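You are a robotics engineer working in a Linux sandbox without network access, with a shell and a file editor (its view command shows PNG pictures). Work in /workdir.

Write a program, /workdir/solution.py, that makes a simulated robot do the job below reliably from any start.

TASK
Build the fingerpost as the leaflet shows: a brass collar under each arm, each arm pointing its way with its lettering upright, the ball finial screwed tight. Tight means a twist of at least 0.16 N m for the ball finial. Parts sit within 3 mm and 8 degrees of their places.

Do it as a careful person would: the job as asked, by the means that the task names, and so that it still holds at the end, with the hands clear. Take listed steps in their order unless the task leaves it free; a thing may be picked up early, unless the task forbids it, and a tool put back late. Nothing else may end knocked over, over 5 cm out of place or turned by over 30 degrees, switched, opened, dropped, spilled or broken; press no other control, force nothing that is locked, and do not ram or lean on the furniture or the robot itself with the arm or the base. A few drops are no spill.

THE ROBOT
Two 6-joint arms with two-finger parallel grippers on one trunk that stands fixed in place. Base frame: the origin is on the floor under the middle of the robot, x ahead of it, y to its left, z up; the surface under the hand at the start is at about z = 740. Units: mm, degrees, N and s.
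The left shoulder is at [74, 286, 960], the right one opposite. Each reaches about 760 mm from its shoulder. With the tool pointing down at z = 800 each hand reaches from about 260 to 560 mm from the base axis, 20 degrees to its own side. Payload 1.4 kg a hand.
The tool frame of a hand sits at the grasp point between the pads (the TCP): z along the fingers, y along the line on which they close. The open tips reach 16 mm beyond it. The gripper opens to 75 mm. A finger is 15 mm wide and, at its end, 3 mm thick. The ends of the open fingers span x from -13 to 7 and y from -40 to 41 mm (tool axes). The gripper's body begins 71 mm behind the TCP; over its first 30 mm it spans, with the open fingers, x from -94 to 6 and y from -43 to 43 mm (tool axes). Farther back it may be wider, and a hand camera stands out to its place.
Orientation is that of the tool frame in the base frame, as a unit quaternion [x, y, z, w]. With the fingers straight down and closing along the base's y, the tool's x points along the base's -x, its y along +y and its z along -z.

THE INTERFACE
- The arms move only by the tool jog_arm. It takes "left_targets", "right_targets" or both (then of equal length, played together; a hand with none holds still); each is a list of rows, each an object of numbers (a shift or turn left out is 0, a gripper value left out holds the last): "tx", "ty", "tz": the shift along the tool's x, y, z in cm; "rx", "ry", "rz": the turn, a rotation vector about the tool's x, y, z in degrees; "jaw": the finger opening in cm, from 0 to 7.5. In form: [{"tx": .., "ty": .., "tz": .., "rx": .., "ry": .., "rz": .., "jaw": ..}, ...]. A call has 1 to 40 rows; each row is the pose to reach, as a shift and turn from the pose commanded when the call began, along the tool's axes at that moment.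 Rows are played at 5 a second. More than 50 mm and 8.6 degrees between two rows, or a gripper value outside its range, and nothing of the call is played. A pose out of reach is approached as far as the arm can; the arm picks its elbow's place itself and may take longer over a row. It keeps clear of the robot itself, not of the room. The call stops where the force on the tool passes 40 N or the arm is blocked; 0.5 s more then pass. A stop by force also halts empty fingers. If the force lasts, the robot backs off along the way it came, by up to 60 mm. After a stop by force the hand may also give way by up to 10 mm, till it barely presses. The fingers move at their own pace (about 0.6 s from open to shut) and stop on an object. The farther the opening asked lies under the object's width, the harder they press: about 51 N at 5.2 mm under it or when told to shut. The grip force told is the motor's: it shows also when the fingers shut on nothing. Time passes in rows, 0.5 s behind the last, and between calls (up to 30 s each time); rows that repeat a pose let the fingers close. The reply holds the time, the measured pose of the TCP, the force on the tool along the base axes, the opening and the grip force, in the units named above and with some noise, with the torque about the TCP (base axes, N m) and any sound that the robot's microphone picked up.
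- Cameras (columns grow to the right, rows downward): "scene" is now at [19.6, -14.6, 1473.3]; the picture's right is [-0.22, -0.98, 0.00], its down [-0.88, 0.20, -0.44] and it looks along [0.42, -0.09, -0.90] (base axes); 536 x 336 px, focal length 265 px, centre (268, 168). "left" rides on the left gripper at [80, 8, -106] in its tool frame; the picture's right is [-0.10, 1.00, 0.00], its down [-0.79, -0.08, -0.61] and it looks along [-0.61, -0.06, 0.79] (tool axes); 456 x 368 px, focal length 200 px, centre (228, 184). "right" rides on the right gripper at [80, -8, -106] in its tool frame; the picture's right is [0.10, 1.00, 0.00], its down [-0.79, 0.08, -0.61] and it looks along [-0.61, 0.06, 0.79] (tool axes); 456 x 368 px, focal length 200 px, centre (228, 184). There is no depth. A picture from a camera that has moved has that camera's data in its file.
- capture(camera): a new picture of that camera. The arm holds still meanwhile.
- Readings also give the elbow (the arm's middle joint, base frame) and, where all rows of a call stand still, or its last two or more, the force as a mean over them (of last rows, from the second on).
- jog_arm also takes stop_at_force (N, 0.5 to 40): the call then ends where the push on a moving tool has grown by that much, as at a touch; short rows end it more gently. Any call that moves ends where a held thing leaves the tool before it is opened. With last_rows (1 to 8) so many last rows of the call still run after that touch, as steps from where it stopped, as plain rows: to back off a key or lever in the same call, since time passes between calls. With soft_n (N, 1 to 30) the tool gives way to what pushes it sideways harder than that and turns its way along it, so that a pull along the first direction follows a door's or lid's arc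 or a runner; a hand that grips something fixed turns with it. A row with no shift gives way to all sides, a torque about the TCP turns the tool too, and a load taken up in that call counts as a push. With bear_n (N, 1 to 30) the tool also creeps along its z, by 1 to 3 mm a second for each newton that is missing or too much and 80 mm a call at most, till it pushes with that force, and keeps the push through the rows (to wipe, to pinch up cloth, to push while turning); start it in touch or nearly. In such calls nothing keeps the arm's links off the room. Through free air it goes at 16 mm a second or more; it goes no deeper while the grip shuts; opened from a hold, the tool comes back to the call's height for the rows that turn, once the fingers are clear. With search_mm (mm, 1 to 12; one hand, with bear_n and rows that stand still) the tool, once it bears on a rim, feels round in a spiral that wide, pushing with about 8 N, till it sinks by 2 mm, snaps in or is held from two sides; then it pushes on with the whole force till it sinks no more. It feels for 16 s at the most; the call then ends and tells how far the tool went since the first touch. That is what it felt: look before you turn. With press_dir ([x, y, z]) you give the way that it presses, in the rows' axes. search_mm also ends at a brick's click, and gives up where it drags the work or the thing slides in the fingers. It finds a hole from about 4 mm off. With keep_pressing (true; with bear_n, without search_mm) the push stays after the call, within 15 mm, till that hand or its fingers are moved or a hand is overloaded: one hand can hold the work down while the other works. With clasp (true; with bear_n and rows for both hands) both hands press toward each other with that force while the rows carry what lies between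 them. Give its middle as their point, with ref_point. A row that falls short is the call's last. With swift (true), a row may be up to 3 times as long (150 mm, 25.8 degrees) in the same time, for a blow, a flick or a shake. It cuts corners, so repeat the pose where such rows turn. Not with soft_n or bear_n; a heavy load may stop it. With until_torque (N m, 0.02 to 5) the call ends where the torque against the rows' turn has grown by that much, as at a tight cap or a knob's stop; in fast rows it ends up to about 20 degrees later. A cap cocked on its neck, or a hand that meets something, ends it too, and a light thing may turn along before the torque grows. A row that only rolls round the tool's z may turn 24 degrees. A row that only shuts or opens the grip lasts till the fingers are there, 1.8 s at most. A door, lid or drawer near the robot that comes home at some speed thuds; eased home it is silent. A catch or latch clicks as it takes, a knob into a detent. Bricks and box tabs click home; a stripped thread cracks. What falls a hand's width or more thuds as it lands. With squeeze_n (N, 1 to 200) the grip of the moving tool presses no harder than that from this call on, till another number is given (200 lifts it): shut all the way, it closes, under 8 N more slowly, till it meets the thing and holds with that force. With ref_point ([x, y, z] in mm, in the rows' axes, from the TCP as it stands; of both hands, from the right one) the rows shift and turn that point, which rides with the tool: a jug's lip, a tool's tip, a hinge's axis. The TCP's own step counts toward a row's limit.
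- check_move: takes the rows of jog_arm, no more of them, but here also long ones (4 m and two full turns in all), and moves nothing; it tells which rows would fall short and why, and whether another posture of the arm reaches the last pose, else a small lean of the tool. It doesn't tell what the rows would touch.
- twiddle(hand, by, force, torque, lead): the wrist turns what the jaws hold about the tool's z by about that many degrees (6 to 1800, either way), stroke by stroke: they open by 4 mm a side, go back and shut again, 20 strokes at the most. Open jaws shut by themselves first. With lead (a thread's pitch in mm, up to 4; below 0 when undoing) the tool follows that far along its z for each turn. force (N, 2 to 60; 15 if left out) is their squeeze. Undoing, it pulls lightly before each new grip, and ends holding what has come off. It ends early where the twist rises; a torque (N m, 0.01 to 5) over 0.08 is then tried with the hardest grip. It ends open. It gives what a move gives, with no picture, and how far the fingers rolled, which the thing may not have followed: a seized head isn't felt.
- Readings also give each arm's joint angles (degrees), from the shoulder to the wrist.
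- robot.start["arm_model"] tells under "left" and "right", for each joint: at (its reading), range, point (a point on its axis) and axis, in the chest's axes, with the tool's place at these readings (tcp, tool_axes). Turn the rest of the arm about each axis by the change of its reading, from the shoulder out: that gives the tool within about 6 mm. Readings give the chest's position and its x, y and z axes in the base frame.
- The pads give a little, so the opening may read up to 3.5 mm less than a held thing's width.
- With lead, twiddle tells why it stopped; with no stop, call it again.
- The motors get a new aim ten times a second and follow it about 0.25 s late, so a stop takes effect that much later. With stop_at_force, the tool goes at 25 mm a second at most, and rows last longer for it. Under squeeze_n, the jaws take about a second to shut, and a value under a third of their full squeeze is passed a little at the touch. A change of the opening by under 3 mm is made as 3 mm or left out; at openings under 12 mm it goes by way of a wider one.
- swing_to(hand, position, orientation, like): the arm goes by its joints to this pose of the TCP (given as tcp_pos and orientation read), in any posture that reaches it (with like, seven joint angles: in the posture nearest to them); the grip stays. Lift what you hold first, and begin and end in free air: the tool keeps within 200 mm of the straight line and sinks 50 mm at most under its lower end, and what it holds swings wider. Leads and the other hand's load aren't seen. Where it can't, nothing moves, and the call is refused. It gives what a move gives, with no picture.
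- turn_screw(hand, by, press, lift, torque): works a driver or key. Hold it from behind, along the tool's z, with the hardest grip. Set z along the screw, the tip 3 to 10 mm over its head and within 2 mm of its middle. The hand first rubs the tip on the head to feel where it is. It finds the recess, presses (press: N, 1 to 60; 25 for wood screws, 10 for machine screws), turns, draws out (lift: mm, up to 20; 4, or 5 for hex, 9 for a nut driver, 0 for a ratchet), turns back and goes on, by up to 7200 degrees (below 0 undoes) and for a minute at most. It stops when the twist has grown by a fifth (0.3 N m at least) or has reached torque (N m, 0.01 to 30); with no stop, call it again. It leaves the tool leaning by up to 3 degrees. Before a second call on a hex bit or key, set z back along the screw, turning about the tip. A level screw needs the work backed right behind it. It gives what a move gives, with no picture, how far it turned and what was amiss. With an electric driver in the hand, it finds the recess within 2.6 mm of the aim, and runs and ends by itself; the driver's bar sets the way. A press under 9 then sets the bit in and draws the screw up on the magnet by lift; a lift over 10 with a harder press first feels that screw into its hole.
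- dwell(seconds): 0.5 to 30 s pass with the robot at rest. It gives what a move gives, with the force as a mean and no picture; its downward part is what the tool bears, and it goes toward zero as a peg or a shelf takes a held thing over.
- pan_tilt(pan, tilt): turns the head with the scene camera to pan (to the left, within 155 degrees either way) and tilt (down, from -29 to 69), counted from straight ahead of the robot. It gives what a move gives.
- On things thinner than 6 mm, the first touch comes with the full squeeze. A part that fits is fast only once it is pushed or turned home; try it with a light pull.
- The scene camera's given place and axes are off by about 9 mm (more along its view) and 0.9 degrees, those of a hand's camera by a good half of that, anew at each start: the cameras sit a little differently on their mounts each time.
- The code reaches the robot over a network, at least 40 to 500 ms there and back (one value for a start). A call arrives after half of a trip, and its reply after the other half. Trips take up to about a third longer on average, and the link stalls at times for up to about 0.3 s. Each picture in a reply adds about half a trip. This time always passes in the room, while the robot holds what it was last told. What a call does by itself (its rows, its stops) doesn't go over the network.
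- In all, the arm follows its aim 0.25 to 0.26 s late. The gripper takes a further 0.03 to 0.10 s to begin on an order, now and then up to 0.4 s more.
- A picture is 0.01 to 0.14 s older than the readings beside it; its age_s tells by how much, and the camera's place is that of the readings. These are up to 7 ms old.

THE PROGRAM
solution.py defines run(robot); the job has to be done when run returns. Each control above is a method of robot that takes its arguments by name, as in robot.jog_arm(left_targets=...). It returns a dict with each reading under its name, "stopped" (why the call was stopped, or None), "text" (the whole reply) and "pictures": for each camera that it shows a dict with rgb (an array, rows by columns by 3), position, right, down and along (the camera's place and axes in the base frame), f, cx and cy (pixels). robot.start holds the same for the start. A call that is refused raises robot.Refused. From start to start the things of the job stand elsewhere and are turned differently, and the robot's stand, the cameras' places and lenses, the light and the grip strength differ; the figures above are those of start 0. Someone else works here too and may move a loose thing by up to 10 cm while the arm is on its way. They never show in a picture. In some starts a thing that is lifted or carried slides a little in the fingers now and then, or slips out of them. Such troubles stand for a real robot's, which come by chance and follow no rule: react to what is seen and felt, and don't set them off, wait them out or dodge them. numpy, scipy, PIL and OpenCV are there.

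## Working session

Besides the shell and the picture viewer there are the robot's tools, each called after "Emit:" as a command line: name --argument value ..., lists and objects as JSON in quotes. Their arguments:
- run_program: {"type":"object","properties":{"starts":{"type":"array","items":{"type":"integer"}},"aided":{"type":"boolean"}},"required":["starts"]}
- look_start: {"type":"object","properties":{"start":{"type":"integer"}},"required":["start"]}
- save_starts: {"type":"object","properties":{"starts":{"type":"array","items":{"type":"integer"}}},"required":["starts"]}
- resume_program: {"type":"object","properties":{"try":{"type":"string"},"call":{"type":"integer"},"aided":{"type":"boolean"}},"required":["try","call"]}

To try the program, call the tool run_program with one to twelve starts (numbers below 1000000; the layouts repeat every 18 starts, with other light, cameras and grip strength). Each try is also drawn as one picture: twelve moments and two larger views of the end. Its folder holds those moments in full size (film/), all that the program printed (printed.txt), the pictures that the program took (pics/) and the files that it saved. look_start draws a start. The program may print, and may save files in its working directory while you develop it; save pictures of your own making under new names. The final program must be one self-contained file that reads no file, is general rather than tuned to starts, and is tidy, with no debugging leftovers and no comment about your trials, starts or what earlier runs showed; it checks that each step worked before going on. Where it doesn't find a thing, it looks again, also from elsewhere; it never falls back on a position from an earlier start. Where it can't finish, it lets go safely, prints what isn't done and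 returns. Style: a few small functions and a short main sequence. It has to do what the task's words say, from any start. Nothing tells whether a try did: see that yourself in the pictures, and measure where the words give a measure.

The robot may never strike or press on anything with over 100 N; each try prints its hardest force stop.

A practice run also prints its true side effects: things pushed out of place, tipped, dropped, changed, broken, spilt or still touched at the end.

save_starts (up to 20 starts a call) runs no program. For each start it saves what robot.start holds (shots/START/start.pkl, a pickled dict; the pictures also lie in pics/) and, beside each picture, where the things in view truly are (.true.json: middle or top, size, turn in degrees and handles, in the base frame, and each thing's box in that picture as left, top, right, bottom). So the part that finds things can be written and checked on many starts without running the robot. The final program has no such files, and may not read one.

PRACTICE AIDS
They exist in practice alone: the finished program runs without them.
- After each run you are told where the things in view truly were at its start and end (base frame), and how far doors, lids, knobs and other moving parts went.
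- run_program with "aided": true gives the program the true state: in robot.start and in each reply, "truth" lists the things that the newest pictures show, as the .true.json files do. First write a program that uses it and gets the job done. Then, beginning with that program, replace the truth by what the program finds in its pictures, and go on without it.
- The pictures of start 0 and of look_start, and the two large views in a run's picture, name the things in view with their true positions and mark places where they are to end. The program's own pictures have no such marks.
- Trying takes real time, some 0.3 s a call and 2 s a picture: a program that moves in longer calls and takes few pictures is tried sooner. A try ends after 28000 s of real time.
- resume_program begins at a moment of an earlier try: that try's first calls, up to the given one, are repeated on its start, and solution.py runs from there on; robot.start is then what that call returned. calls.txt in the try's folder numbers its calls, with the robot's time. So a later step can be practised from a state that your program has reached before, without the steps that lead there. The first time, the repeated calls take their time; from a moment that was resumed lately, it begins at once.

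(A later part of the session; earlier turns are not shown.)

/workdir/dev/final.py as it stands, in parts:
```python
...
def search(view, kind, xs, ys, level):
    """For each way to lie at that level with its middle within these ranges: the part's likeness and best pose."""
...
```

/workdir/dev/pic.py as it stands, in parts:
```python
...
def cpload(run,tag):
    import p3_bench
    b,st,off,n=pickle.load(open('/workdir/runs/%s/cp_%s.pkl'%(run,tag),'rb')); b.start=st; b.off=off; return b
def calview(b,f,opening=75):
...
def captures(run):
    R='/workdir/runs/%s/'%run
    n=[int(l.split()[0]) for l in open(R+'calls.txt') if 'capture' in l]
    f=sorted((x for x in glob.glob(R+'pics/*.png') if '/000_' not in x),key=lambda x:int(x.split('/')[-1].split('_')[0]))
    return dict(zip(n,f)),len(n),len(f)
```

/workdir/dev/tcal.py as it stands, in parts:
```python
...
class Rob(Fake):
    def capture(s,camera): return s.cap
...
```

View /workdir/runs/044_start144/film.png

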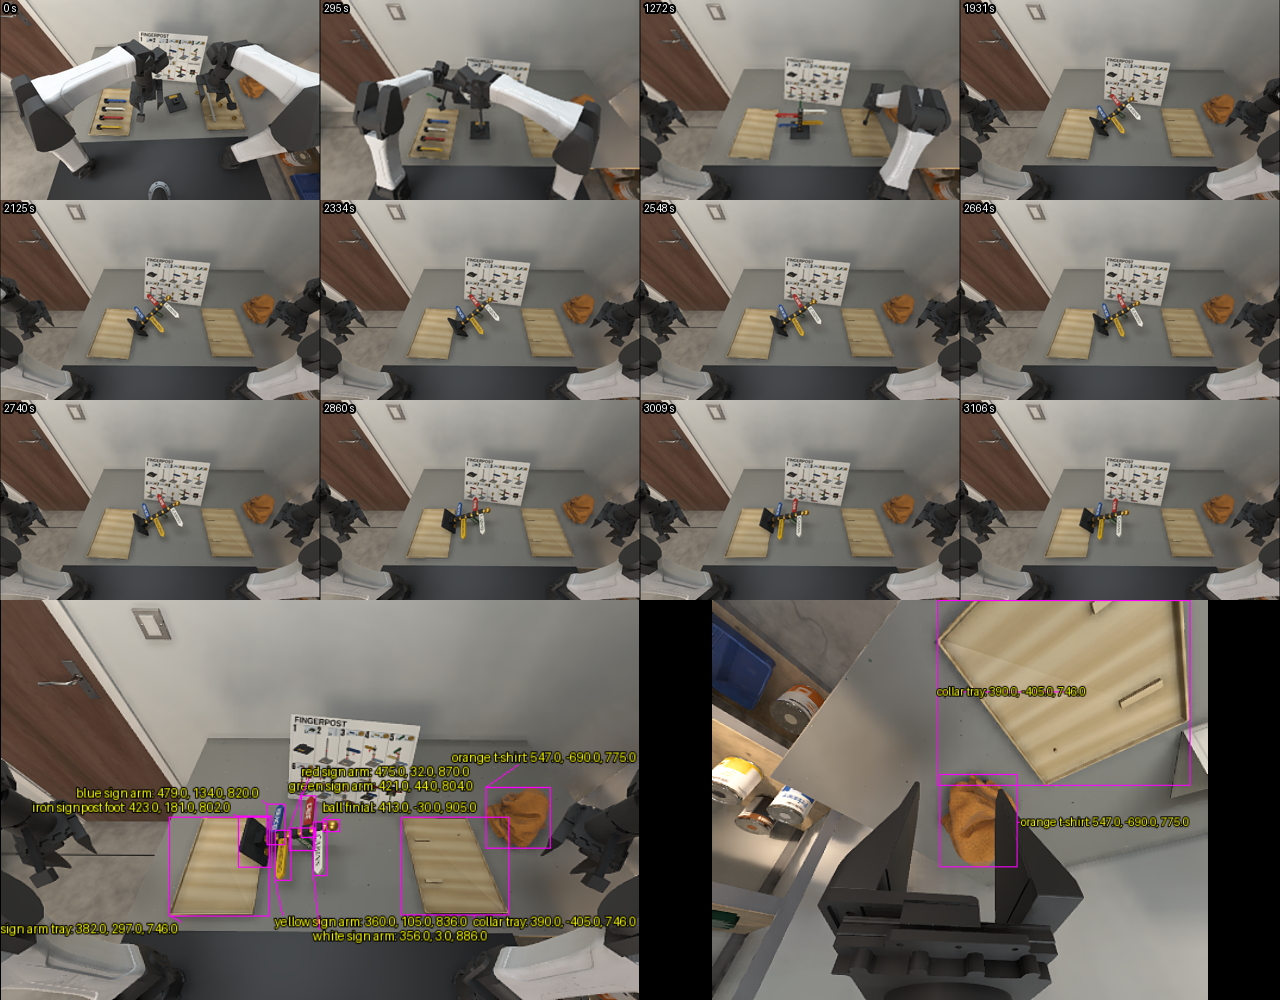

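View /workdir/runs/044_start145/film.png

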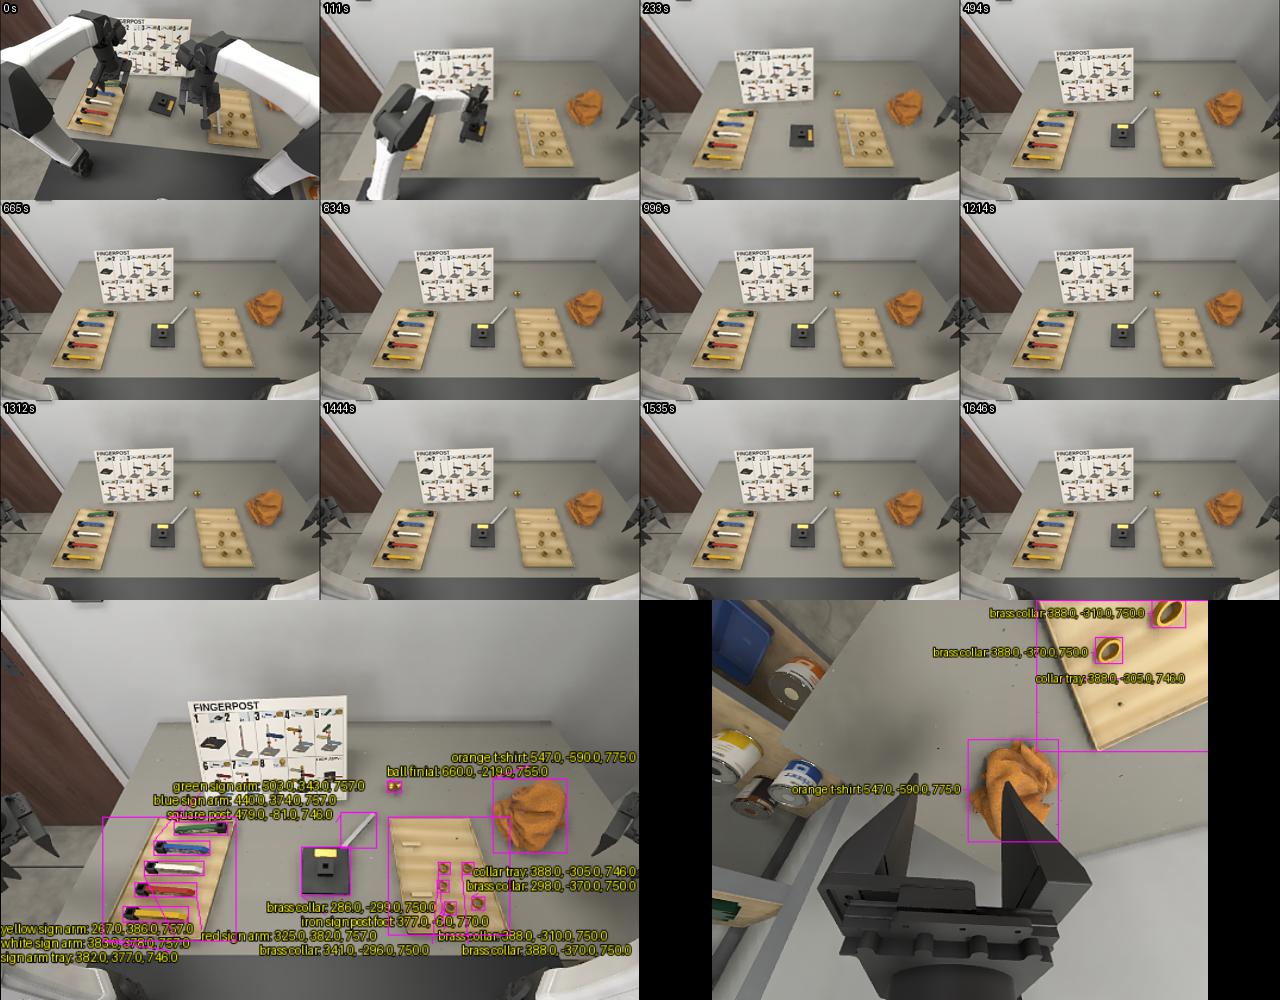

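```bash
cd /workdir/runs/044_start144; awk '$2>1270 && $2<1800 {printf "%s:%s:%s ", $1,int($2),substr($4,1,3)}' calls.txt; echo; cd /workdir/dev; cat > t43.py <<'E'
from pic import *
run=sys.argv[1]; t0,t1=map(float,sys.argv[2:4]); cols=int(sys.argv[4]) if len(sys.argv)>4 else 5
R='/workdir/runs/%s/'%run
T={int(l.split()[0]):float(l.split()[1]) for l in open(R+'calls.txt')}
C,a,b=captures(run); print(a,b)
ims=[]
for n,f in C.items():
    if t0<=T[n]<=t1:
        im=cv2.resize(cv2.imread(f),(380,300),interpolation=cv2.INTER_AREA); cv2.putText(im,'%d %ds %s'%(n,T[n],f.split('/')[-1][:-4]),(3,16),0,0.55,(0,255,255),2); ims.append(im)
ims+= [ims[0]*0]*(-len(ims)%cols)
cv2.imwrite('m0.png',np.vstack([np.hstack(ims[i:i+cols]) for i in range(0,len(ims),cols)]))
E
python t43.py 044_start144 1300 1750
```

```text
569:1271:jog 570:1272:jog 571:1274:jog 572:1275:jog 573:1275:cap 574:1277:jog 575:1278:jog 576:1280:jog 577:1281:jog 578:1282:jog 579:1283:jog 580:1284:jog 581:1286:jog 582:1287:jog 583:1289:jog 584:1295:jog 585:1296:cap 586:1298:jog 587:1299:jog 588:1300:jog 589:1302:jog 590:1303:jog 591:1305:jog 592:1310:jog 593:1311:cap 594:1317:jog 595:1318:cap 596:1323:jog 597:1324:jog 598:1325:jog 599:1326:jog 600:1326:cap 601:1328:jog 602:1330:jog 603:1331:jog 604:1332:jog 605:1334:jog 606:1336:jog 607:1341:jog 608:1342:jog 609:1347:jog 610:1347:cap 611:1348:cap 612:1352:jog 613:1353:jog 614:1354:jog 615:1355:jog 616:1356:jog 617:1359:jog 618:1364:jog 619:1368:jog 620:1369:jog 621:1376:jog 622:1377:jog 623:1378:jog 624:1379:jog 625:1386:jog 626:1387:jog 627:1394:jog 628:1395:jog 629:1398:jog 630:1404:jog 631:1406:jog 632:1413:jog 633:1414:jog 634:1416:jog 635:1423:jog 636:1424:jog 637:1431:jog 638:1432:jog 639:1434:jog 640:1441:jog 641:1442:jog 642:1449:jog 643:1450:jog 644:1452:jog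 645:1458:jog 646:1460:jog 647:1467:jog 648:1468:jog 649:1469:jog 650:1471:jog 651:1478:jog 652:1479:jog 653:1486:jog 654:1487:jog 655:1489:jog 656:1495:jog 657:1497:jog 658:1503:jog 659:1505:jog 660:1506:jog 661:1508:jog 662:1514:jog 663:1515:jog 664:1522:jog 665:1523:jog 666:1525:jog 667:1532:jog 668:1533:jog 669:1540:jog 670:1541:jog 671:1547:jog 672:1549:jog 673:1555:jog 674:1557:jog 675:1563:jog 676:1565:jog 677:1571:jog 678:1573:jog 679:1574:jog 680:1576:jog 681:1582:jog 682:1584:jog 683:1590:jog 684:1592:jog 685:1599:jog 686:1600:jog 687:1607:jog 688:1608:jog 689:1610:jog 690:1616:jog 691:1618:jog 692:1625:jog 693:1626:jog 694:1627:jog 695:1629:jog 696:1635:jog 697:1637:jog 698:1643:jog 699:1644:jog 700:1645:jog 701:1647:jog 702:1648:jog 703:1655:jog 704:1656:jog 705:1663:jog 706:1664:jog 707:1665:jog 708:1672:jog 709:1673:jog 710:1680:jog 711:1681:jog 712:1683:jog 713:1689:jog 714:1692:jog 715:1698:jog 716:1699:jog 717:1701:jog 718:1707:jog 719:1708:jog 720:1715:jog 721:1716:jog 722:1718:jog 723:1724:jog 724:1725:jog 725:1732:jog 726:1734:jog 727:1741:jog 728:1742:jog 729:1749:jog 730:1750:jog 731:1751:jog 732:1758:jog 733:1759:jog 734:1766:jog 735:1767:jog 736:1769:jog 737:1772:jog 738:1774:jog 739:1776:jog 740:1780:jog 741:1782:pan 742:1782:cap 743:1790:jog 744:1790:cap 745:1796:jog 746:1797:pan 747:1798:cap 
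268 268
```

View /workdir/dev/m0.png

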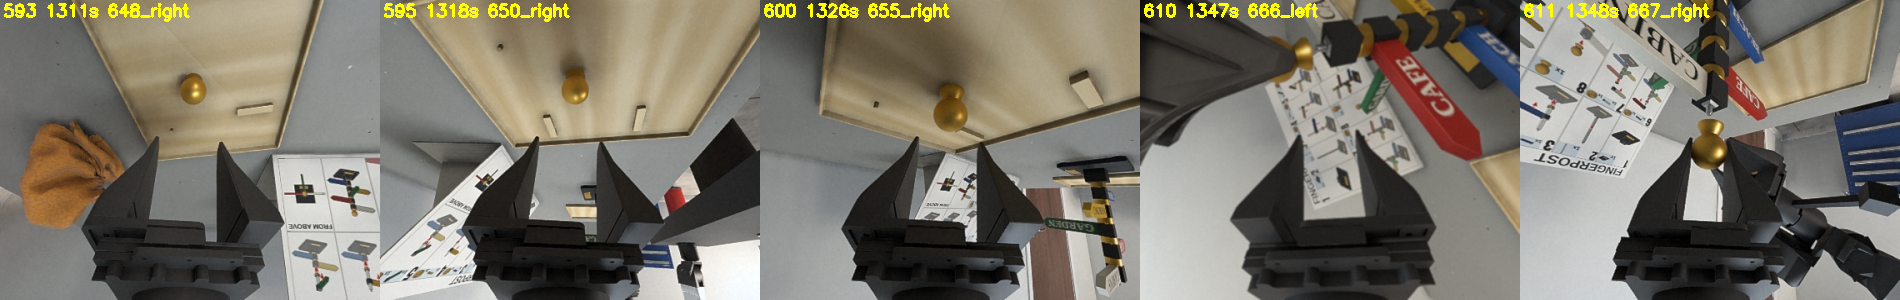

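```bash
cd /workdir/dev; python t43.py 044_start144 1775 1935 4; cd ../runs/044_start144;  awk '$2>1765 && $2<1940 {printf "%s:%s:%s ", $1,int($2),substr($4,1,3)}' calls.txt; for s in 140 141 142 143 146 147 148 149 150 151; do echo; tail -n 1 ../044_start$s/calls.txt; done
```

```text
268 268
734:1766:jog 735:1767:jog 736:1769:jog 737:1772:jog 738:1774:jog 739:1776:jog 740:1780:jog 741:1782:pan 742:1782:cap 743:1790:jog 744:1790:cap 745:1796:jog 746:1797:pan 747:1798:cap 748:1804:jog 749:1804:cap 750:1810:jog 751:1815:jog 752:1816:cap 753:1821:jog 754:1822:cap 755:1829:jog 756:1831:pan 757:1831:cap 758:1837:jog 759:1838:cap 760:1844:jog 761:1846:pan 762:1846:cap 763:1851:jog 764:1854:jog 765:1855:cap 766:1860:jog 767:1864:jog 768:1865:pan 769:1866:cap 770:1872:jog 771:1872:cap 772:1877:jog 773:1879:pan 774:1879:cap 775:1881:jog 776:1886:jog 777:1886:cap 778:1892:jog 779:1897:jog 780:1897:cap 781:1903:jog 782:1904:cap 783:1912:jog 784:1913:pan 785:1914:cap 786:1920:jog 787:1921:cap 788:1928:jog 789:1930:pan 790:1930:cap 791:1937:jog 792:1937:cap 
888 2045.0 s jog_arm

786 1940.5 s jog_arm

858 1788.5 s jog_arm

698 1497.0 s jog_arm

702 1560.7 s jog_arm

740 1532.5 s jog_arm

904 1851.0 s capture

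778 1696.4 s jog_arm

879 1997.8 s capture

766 1871.0 s jog_arm
```

View /workdir/dev/m0.png

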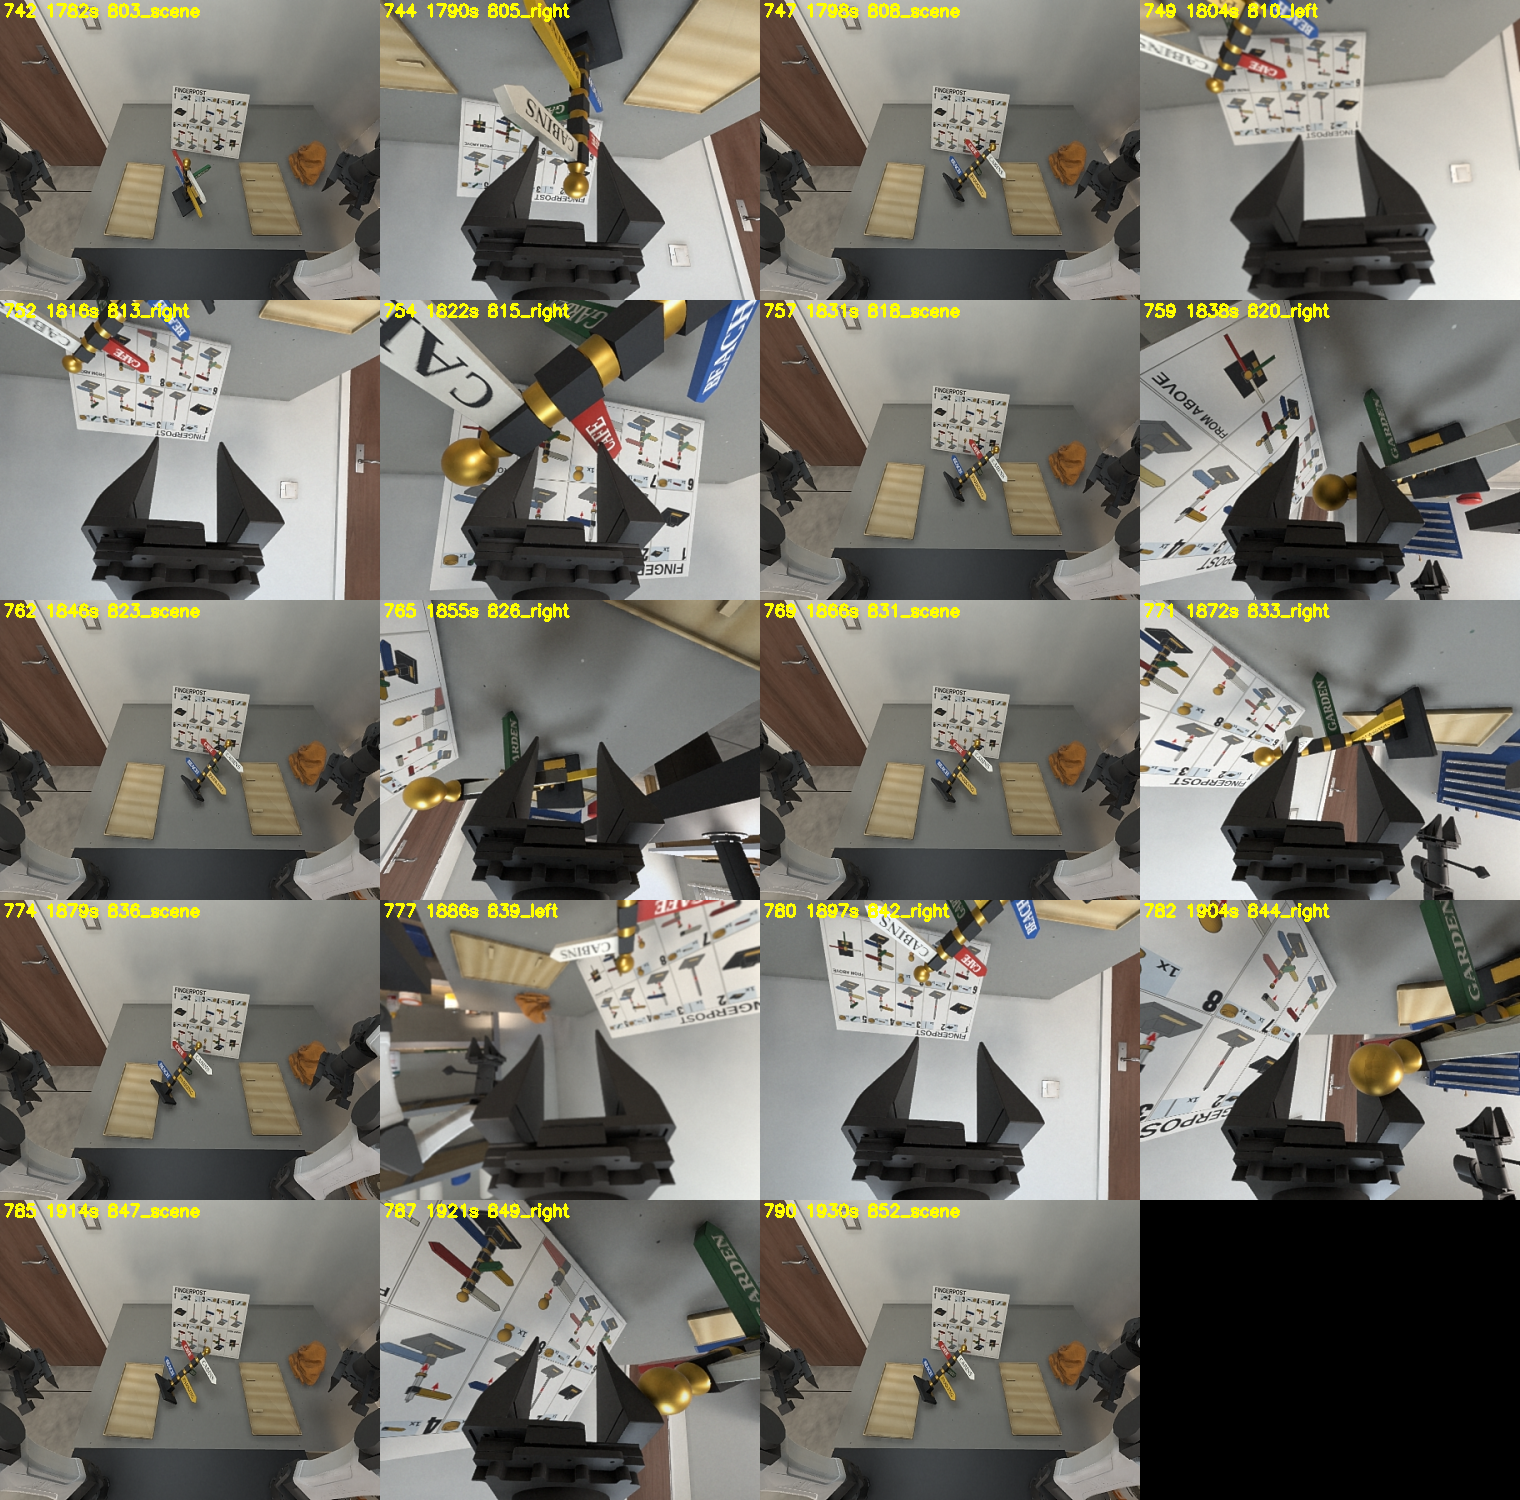

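```bash
cd /workdir/runs; for d in 043_start* 041_start* 038_start*; do [ -f $d/log.txt ] || continue; python - $d <<'E'
import sys,re
d=sys.argv[1]; o=[]
for l in open(d+'/log.txt'):
    m=re.search(r'stroke (\d+) (\S+) \[(.*?)\]',l)
    if m: o.append('%s:%d'%(m[1],round(100*float(m[3].split(',')[2]))))
    elif 'TROUBLE screw' in l: o.append('T('+l.split('Trouble')[-1][2:22]+')')
if o: print(d,len(o),' '.join(o[:3]),'...',' '.join(o[-9:]))
E
done
```

```text
043_start118 24 0:2 18:8 18:8 ... 18:13 18:9 18:12 18:7 18:14 18:26 21:29 24:42 24:41
043_start120 26 0:11 18:4 18:11 ... 18:10 18:16 18:13 18:7 18:27 21:31 24:31 27:39 27:36
043_start122 24 0:8 18:8 18:9 ... 18:12 18:11 18:9 18:12 18:12 18:20 21:30 24:35 24:33
043_start124 26 0:12 18:16 18:8 ... 18:10 18:8 18:13 18:8 18:25 21:22 24:30 27:40 27:34
043_start125 28 0:6 18:11 18:6 ... 18:12 18:9 T(stopped in row 23 (r) 0:7 18:29 21:30 21:29 24:30 24:30
043_start126 24 0:7 18:11 18:13 ... 18:9 18:12 18:8 18:10 18:4 18:21 21:29 24:39 24:34
043_start127 25 0:10 18:13 18:12 ... 18:9 18:10 18:9 18:12 18:10 18:26 21:31 24:44 24:34
043_start128 23 0:7 18:11 18:11 ... 18:10 18:1 18:15 18:7 18:10 18:10 18:21 21:36 21:33
043_start129 27 0:4 18:12 18:8 ... 18:11 18:9 18:13 18:30 21:28 24:35 24:31 27:38 27:49
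043_start130 23 0:3 18:11 18:8 ... 18:9 18:12 18:10 18:8 18:14 18:9 18:17 18:37 18:34
043_start136 23 0:5 18:12 18:9 ... 18:8 18:9 18:11 18:10 18:5 18:9 18:30 21:36 21:37
043_start138 29 0:7 18:10 18:14 ... 18:8 18:29 21:30 24:37 T(stopped in row 22 (r) 0:6 18:25 21:36 21:34
041_start113 24 0:2 18:12 21:8 ... 21:-4 21:6 21:11 21:8 21:11 21:11 21:31 21:36 21:36
041_start114 22 0:5 18:17 21:12 ... 21:16 21:11 21:12 21:12 21:10 21:11 21:9 21:35 21:38
041_start115 24 0:3 18:10 18:13 ... 18:7 18:10 18:4 18:11 18:11 18:7 18:27 21:38 21:39
041_start116 29 T(the fingers do not g) 0:5 18:8 ... 18:7 18:23 T(stopped in row 18 (r) 0:11 18:29 21:28 24:28 27:40 27:42
041_start117 23 0:8 18:11 18:12 ... 18:10 18:6 18:8 18:11 18:10 18:15 18:12 18:36 18:34
041_start119 23 0:7 18:9 18:6 ... 18:14 18:12 18:8 18:12 18:6 18:11 18:17 18:33 18:33
041_start121 24 0:6 18:8 18:7 ... 18:11 18:10 18:9 18:10 18:12 18:14 18:29 21:37 21:37
041_start123 27 T(stopped in row 5 (ri) 0:7 18:15 ... 18:9 18:13 18:11 18:25 T(stopped in row 16 (r) 0:5 18:22 21:35 21:32
038_start13 1 T(58 1044s TROUBLE scr) ... T(58 1044s TROUBLE scr)
```

```bash
cd /workdir/dev; python t43.py 044_start145 180 520 6; cd ../runs/044_start145;  awk '$2>180 && $2<520 {printf "%s:%s:%s ", $1,int($2),substr($4,1,3)}' calls.txt
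```

```text
173 173
85:183:jog 86:188:jog 87:189:pan 88:189:cap 89:204:jog 90:205:cap 91:210:jog 92:215:jog 93:216:cap 94:221:jog 95:227:jog 96:227:cap 97:232:jog 98:237:jog 99:237:cap 100:243:jog 101:243:cap 102:247:jog 103:247:cap 104:252:jog 105:255:jog 106:255:cap 107:261:jog 108:263:jog 109:264:jog 110:264:cap 111:265:jog 112:267:jog 113:268:jog 114:269:jog 115:276:jog 116:281:jog 117:281:jog 118:285:jog 119:288:jog 120:289:cap 121:293:jog 122:296:jog 123:296:cap 124:299:jog 125:300:jog 126:300:jog 127:301:jog 128:302:jog 129:303:jog 130:304:jog 131:307:jog 132:313:jog 133:314:jog 134:315:jog 135:317:jog 136:321:jog 137:324:jog 138:324:cap 139:330:jog 140:335:jog 141:335:cap 142:340:jog 143:342:pan 144:342:cap 145:346:jog 146:349:jog 147:350:cap 148:354:jog 149:357:jog 150:358:pan 151:358:cap 152:373:jog 153:374:cap 154:379:jog 155:384:jog 156:385:cap 157:391:jog 158:391:cap 159:395:jog 160:398:jog 161:403:jog 162:404:jog 163:405:jog 164:405:cap 165:407:jog 166:408:jog 167:409:jog 168:411:jog 169:412:jog 170:414:jog 171:415:jog 172:420:jog 173:421:jog 174:422:jog 175:423:jog 176:425:jog 177:426:jog 178:428:jog 179:433:jog 180:437:jog 181:441:jog 182:441:cap 183:445:jog 184:449:jog 185:450:pan 186:450:cap 187:467:jog 188:467:cap 189:473:jog 190:474:pan 191:475:cap 192:489:jog 193:489:cap 194:492:jog 195:494:pan 196:494:cap 197:511:jog 198:512:cap 199:517:jog 200:518:pan 201:518:cap 
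```

View /workdir/dev/m0.png

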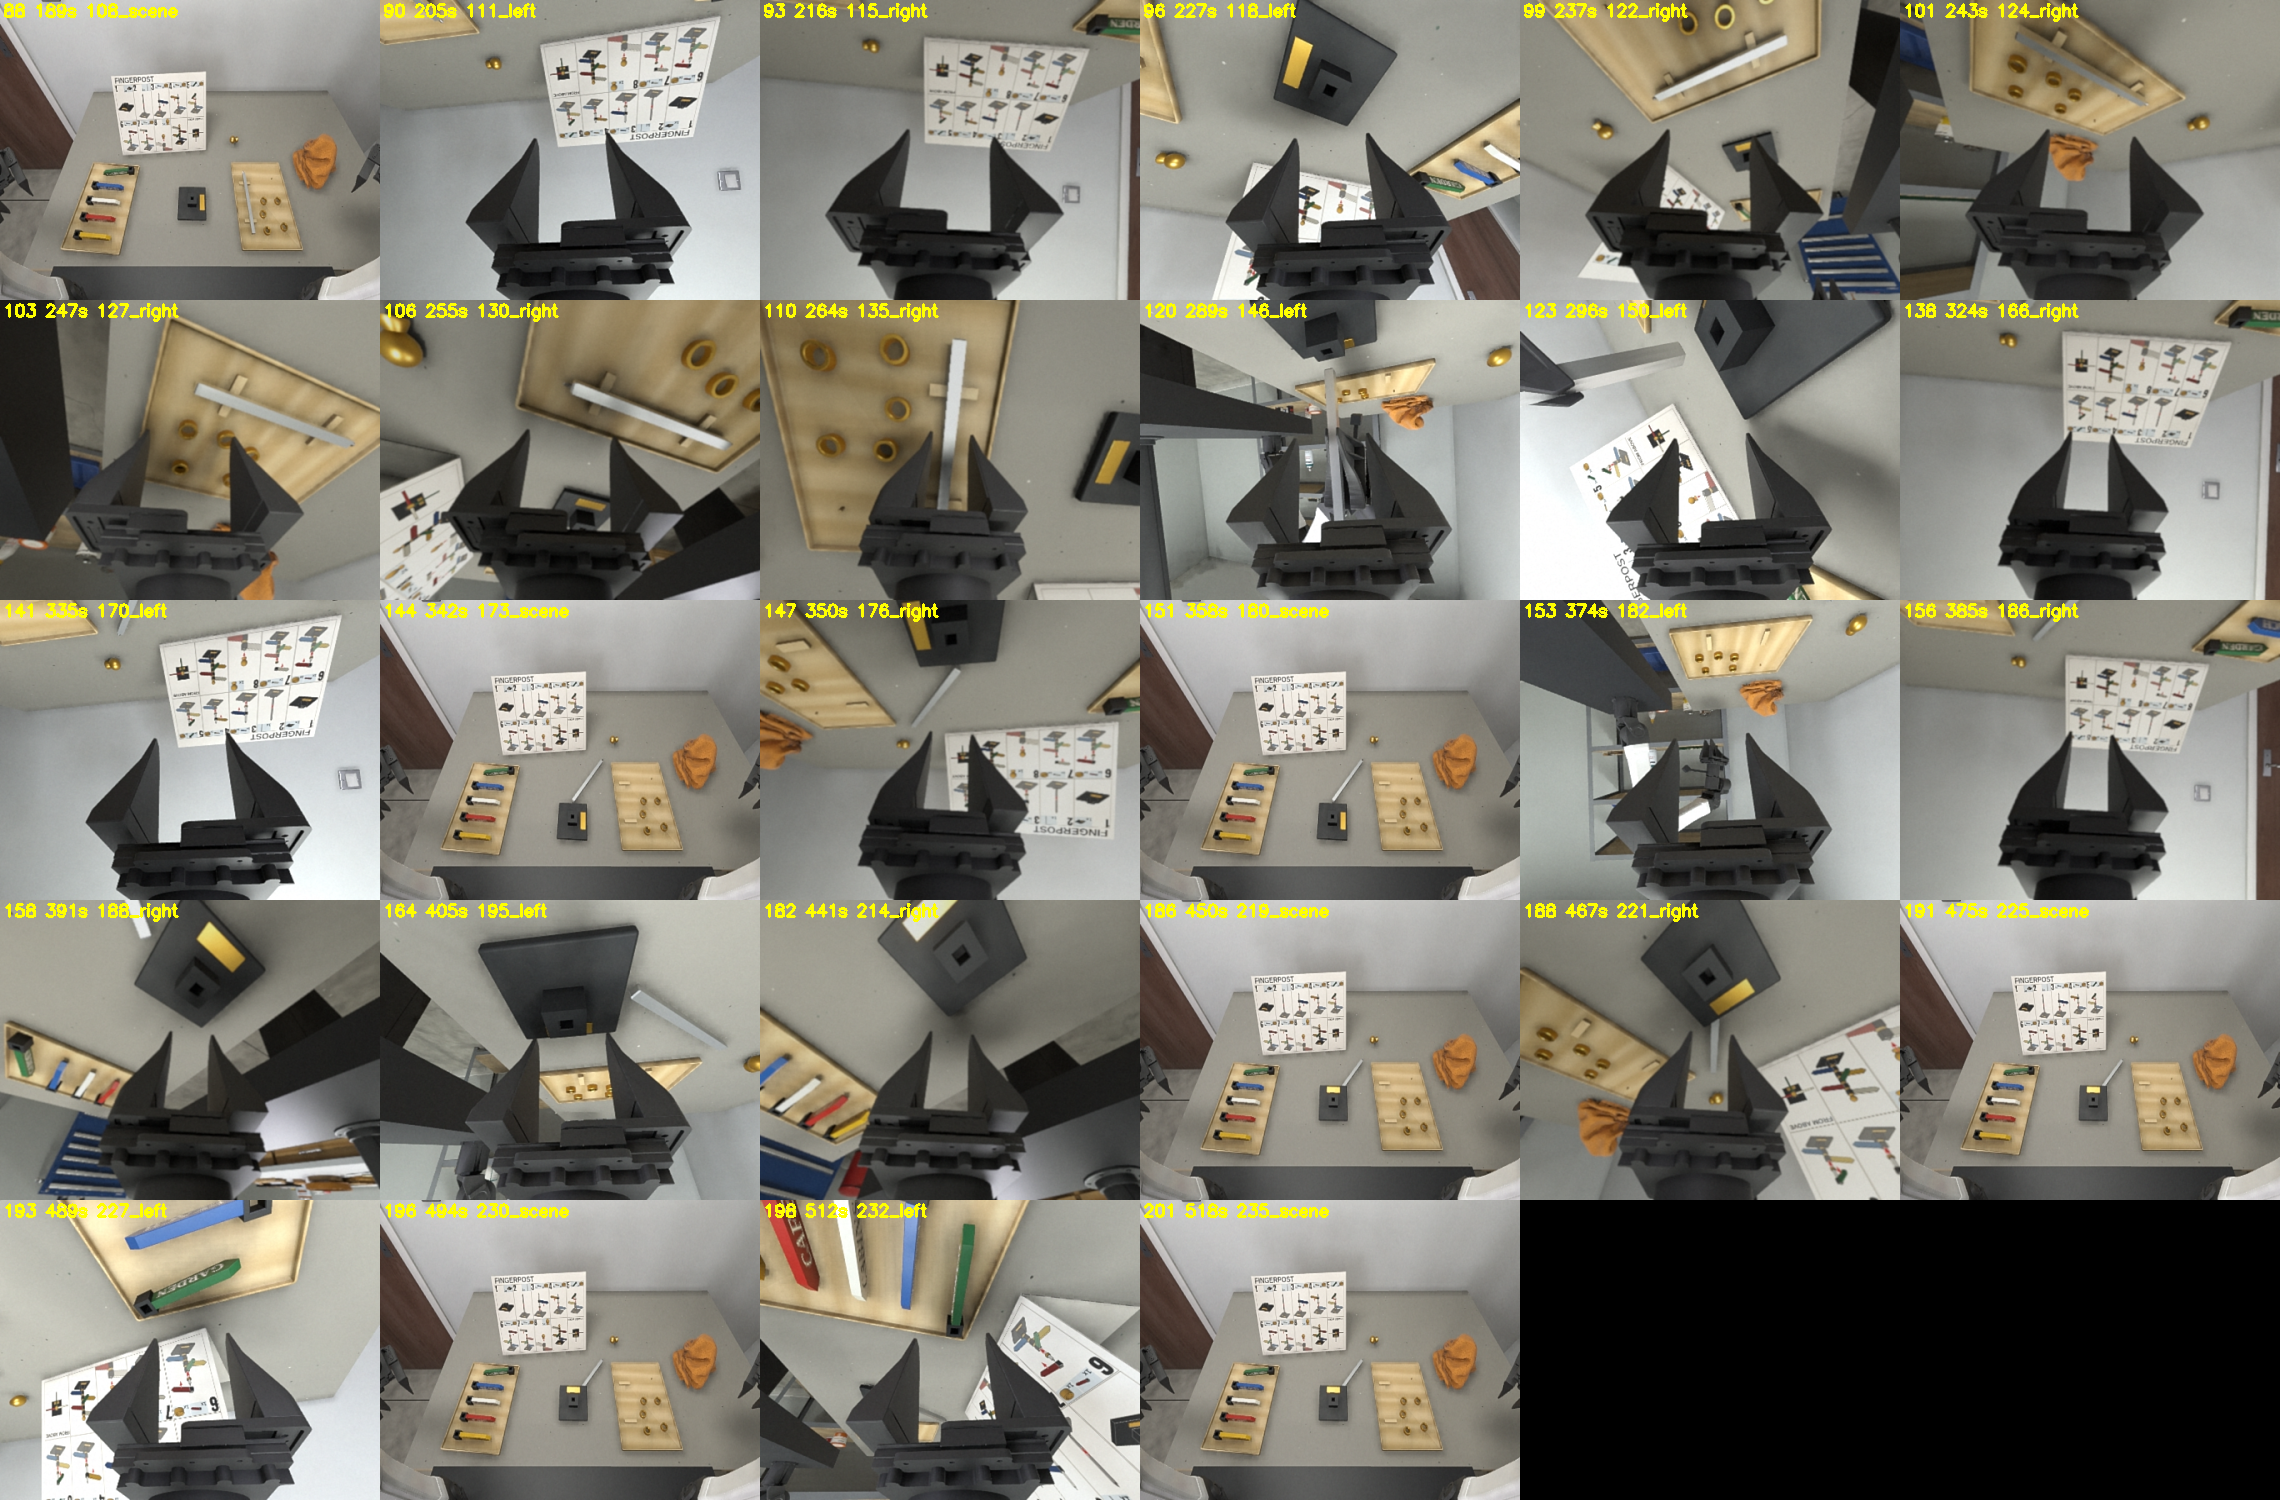

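```bash
cd /workdir; cat > solution.py <<'E'
import numpy as np
def show(r):
    print({k:np.round(v,2).tolist() for k,v in r.items() if k.startswith('right_') and 'joint' not in k and 'elbow' not in k}, r.get('stopped'))
def run(robot):
    show(robot.start); print(robot.start.get('text','')[:600])
    for cam in ('scene','left','right'):
        r=robot.capture(camera=cam)
        for t in r.get('truth',[]):
            if 'foot' in t['name'] or 'post' in t['name']: print(cam,{k:v for k,v in t.items() if k!='box'})
E
```

```text
(no output)
```

Emit:
resume_program --try "044_start145" --call 131 --aided true

```text
start 145: the program ran to its end; ended at 309 s after 3 calls; force stops 0; side effects: fp post is still touched; picture: runs/045_start145/film.png
truly, at the start (base frame, mm): iron signpost foot middle [416.0, 42.0, 762.0], turned -14.0 degrees; square post middle [388.0, -240.0, 758.0], turned 90.0 degrees; brass collar middle [286.0, -299.0, 750.0], turned 2.0 degrees; blue sign arm middle [440.0, 374.0, 757.0], turned -94.0 degrees; brass collar middle [298.0, -370.0, 750.0], turned 90.0 degrees; yellow sign arm middle [267.0, 386.0, 757.0], turned -94.0 degrees; brass collar middle [388.0, -310.0, 750.0], turned 90.0 degrees; green sign arm middle [503.0, 343.0, 757.0], turned 95.0 degrees; brass collar middle [388.0, -370.0, 750.0], turned 90.0 degrees; red sign arm middle [325.0, 382.0, 757.0], turned -94.0 degrees; brass collar middle [341.0, -296.0, 750.0], turned -21.0 degrees; white sign arm middle [383.0, 378.0, 757.0], turned -94.0 degrees; ball finial middle [660.0, -219.0, 755.0], turned -79.0 degrees; sign arm tray middle [382.0, 377.0, 746.0], turned -94.0 degrees; collar tray middle [388.0, -305.0, 746.0], turned -90.0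 degrees; fingerpost leaflet middle [698.0, 143.0, 873.0], turned -87.0 degrees
truly, at the end (base frame, mm): iron signpost foot middle [319.0, -2.0, 762.0], turned -3.0 degrees; square post middle [379.0, -6.0, 881.0], turned 179.0 degrees; brass collar middle [286.0, -299.0, 750.0], turned 2.0 degrees; blue sign arm middle [440.0, 374.0, 757.0], turned -94.0 degrees; brass collar middle [298.0, -370.0, 750.0], turned 90.0 degrees; yellow sign arm middle [267.0, 386.0, 757.0], turned -94.0 degrees; brass collar middle [388.0, -310.0, 750.0], turned 90.0 degrees; green sign arm middle [503.0, 343.0, 757.0], turned 95.0 degrees; brass collar middle [388.0, -370.0, 750.0], turned 90.0 degrees; red sign arm middle [325.0, 382.0, 757.0], turned -94.0 degrees; brass collar middle [341.0, -296.0, 750.0], turned -21.0 degrees; white sign arm middle [383.0, 378.0, 757.0], turned -94.0 degrees; fingerpost leaflet middle [698.0, 143.0, 873.0], turned -87.0 degrees; collar tray middle [388.0, -305.0, 746.0], turned -90.0 degrees; sign arm tray middle [382.0, 377.0, 746.0], turned -94.0 degrees
{'right_tcp_pos': [377.3, -6.7, 862.4], 'right_orientation': [0.59, -0.56, -0.4, -0.42], 'right_contact_force': [-1.2, 0.1, -0.5], 'right_moment': [-0.01, 0.06, -0.08], 'right_gripper_width': 11.4, 'right_finger_force': 57.3} None
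time: 307.7
left_tcp_pos: [392.2, 70.5, 817.2]
left_orientation: [-0.331, 0.819, -0.436, 0.171]
left_contact_force: [0.3, 0.4, 2.0]
left_moment: [0.08, 0.0, -0.03]
left_gripper_width: 59.8
left_finger_force: 0.0
left_joint angles: [20.2, 28.1, 0.0, 146.3, -47.4, 68.5, 75.1]
left_elbow: [196.0, 249.9, 1193.1]
right_tcp_pos: [377.3, -6.7, 862.4]
right_orientation: [0.587, -0.56, -0.404, -0.422]
right_contact_force: [-1.2, 0.1, -0.5]
right_moment: [-0.01, 0.06, -0.08]
right_gripper_width: 11.4
right_finger_force: 57.3
right_joint angles: [25.4, 25.2, 0.0, 129.7, -26.9, 31.0, -36.4]
right_elbow: [
scene {'name': 'iron signpost foot', 'centre': [319.0, -2.0, 762.0], 'size': [120.0, 120.0, 44.0], 'yaw': -3.0, 'tilt': 0, 'foot_top_z': [740.0, 784.0]}
scene {'name': 'square post', 'centre': [379.0, -6.0, 881.0], 'size': [12.0, 12.0, 230.0], 'yaw': 179.0, 'tilt': 2, 'foot_top_z': [766.0, 997.0]}
scene {'name': 'fingerpost leaflet', 'centre': [698.0, 143.0, 873.0], 'size': [420.0, 193.0, 265.0], 'yaw': -87.0, 'tilt': 0, 'foot_top_z': [740.0, 1005.0]}
left {'name': 'iron signpost foot', 'centre': [319.0, -2.0, 762.0], 'size': [120.0, 120.0, 44.0], 'yaw': -3.0, 'tilt': 0, 'foot_top_z': [740.0, 784.0]}
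left {'name': 'square post', 'centre': [379.0, -6.0, 881.0], 'size': [12.0, 12.0, 230.0], 'yaw': 179.0, 'tilt': 2, 'foot_top_z': [766.0, 997.0]}
left {'name': 'fingerpost leaflet', 'centre': [698.0, 143.0, 873.0], 'size': [420.0, 193.0, 265.0], 'yaw': -87.0, 'tilt': 0, 'foot_top_z': [740.0, 1005.0]}
right {'name': 'iron signpost foot', 'centre': [319.0, -2.0, 762.0], 'size': [120.0, 120.0, 44.0], 'yaw': -3.0, 'tilt': 0, 'foot_top_z': [740.0, 784.0]}
right {'name': 'square post', 'centre': [379.0, -6.0, 881.0], 'size': [12.0, 12.0, 230.0], 'yaw': 179.0, 'tilt': 2, 'foot_top_z': [766.0, 997.0]}
right {'name': 'fingerpost leaflet', 'centre': [698.0, 143.0, 873.0], 'size': [420.0, 193.0, 265.0], 'yaw': -87.0, 'tilt': 0, 'foot_top_z': [740.0, 1005.0]}
```

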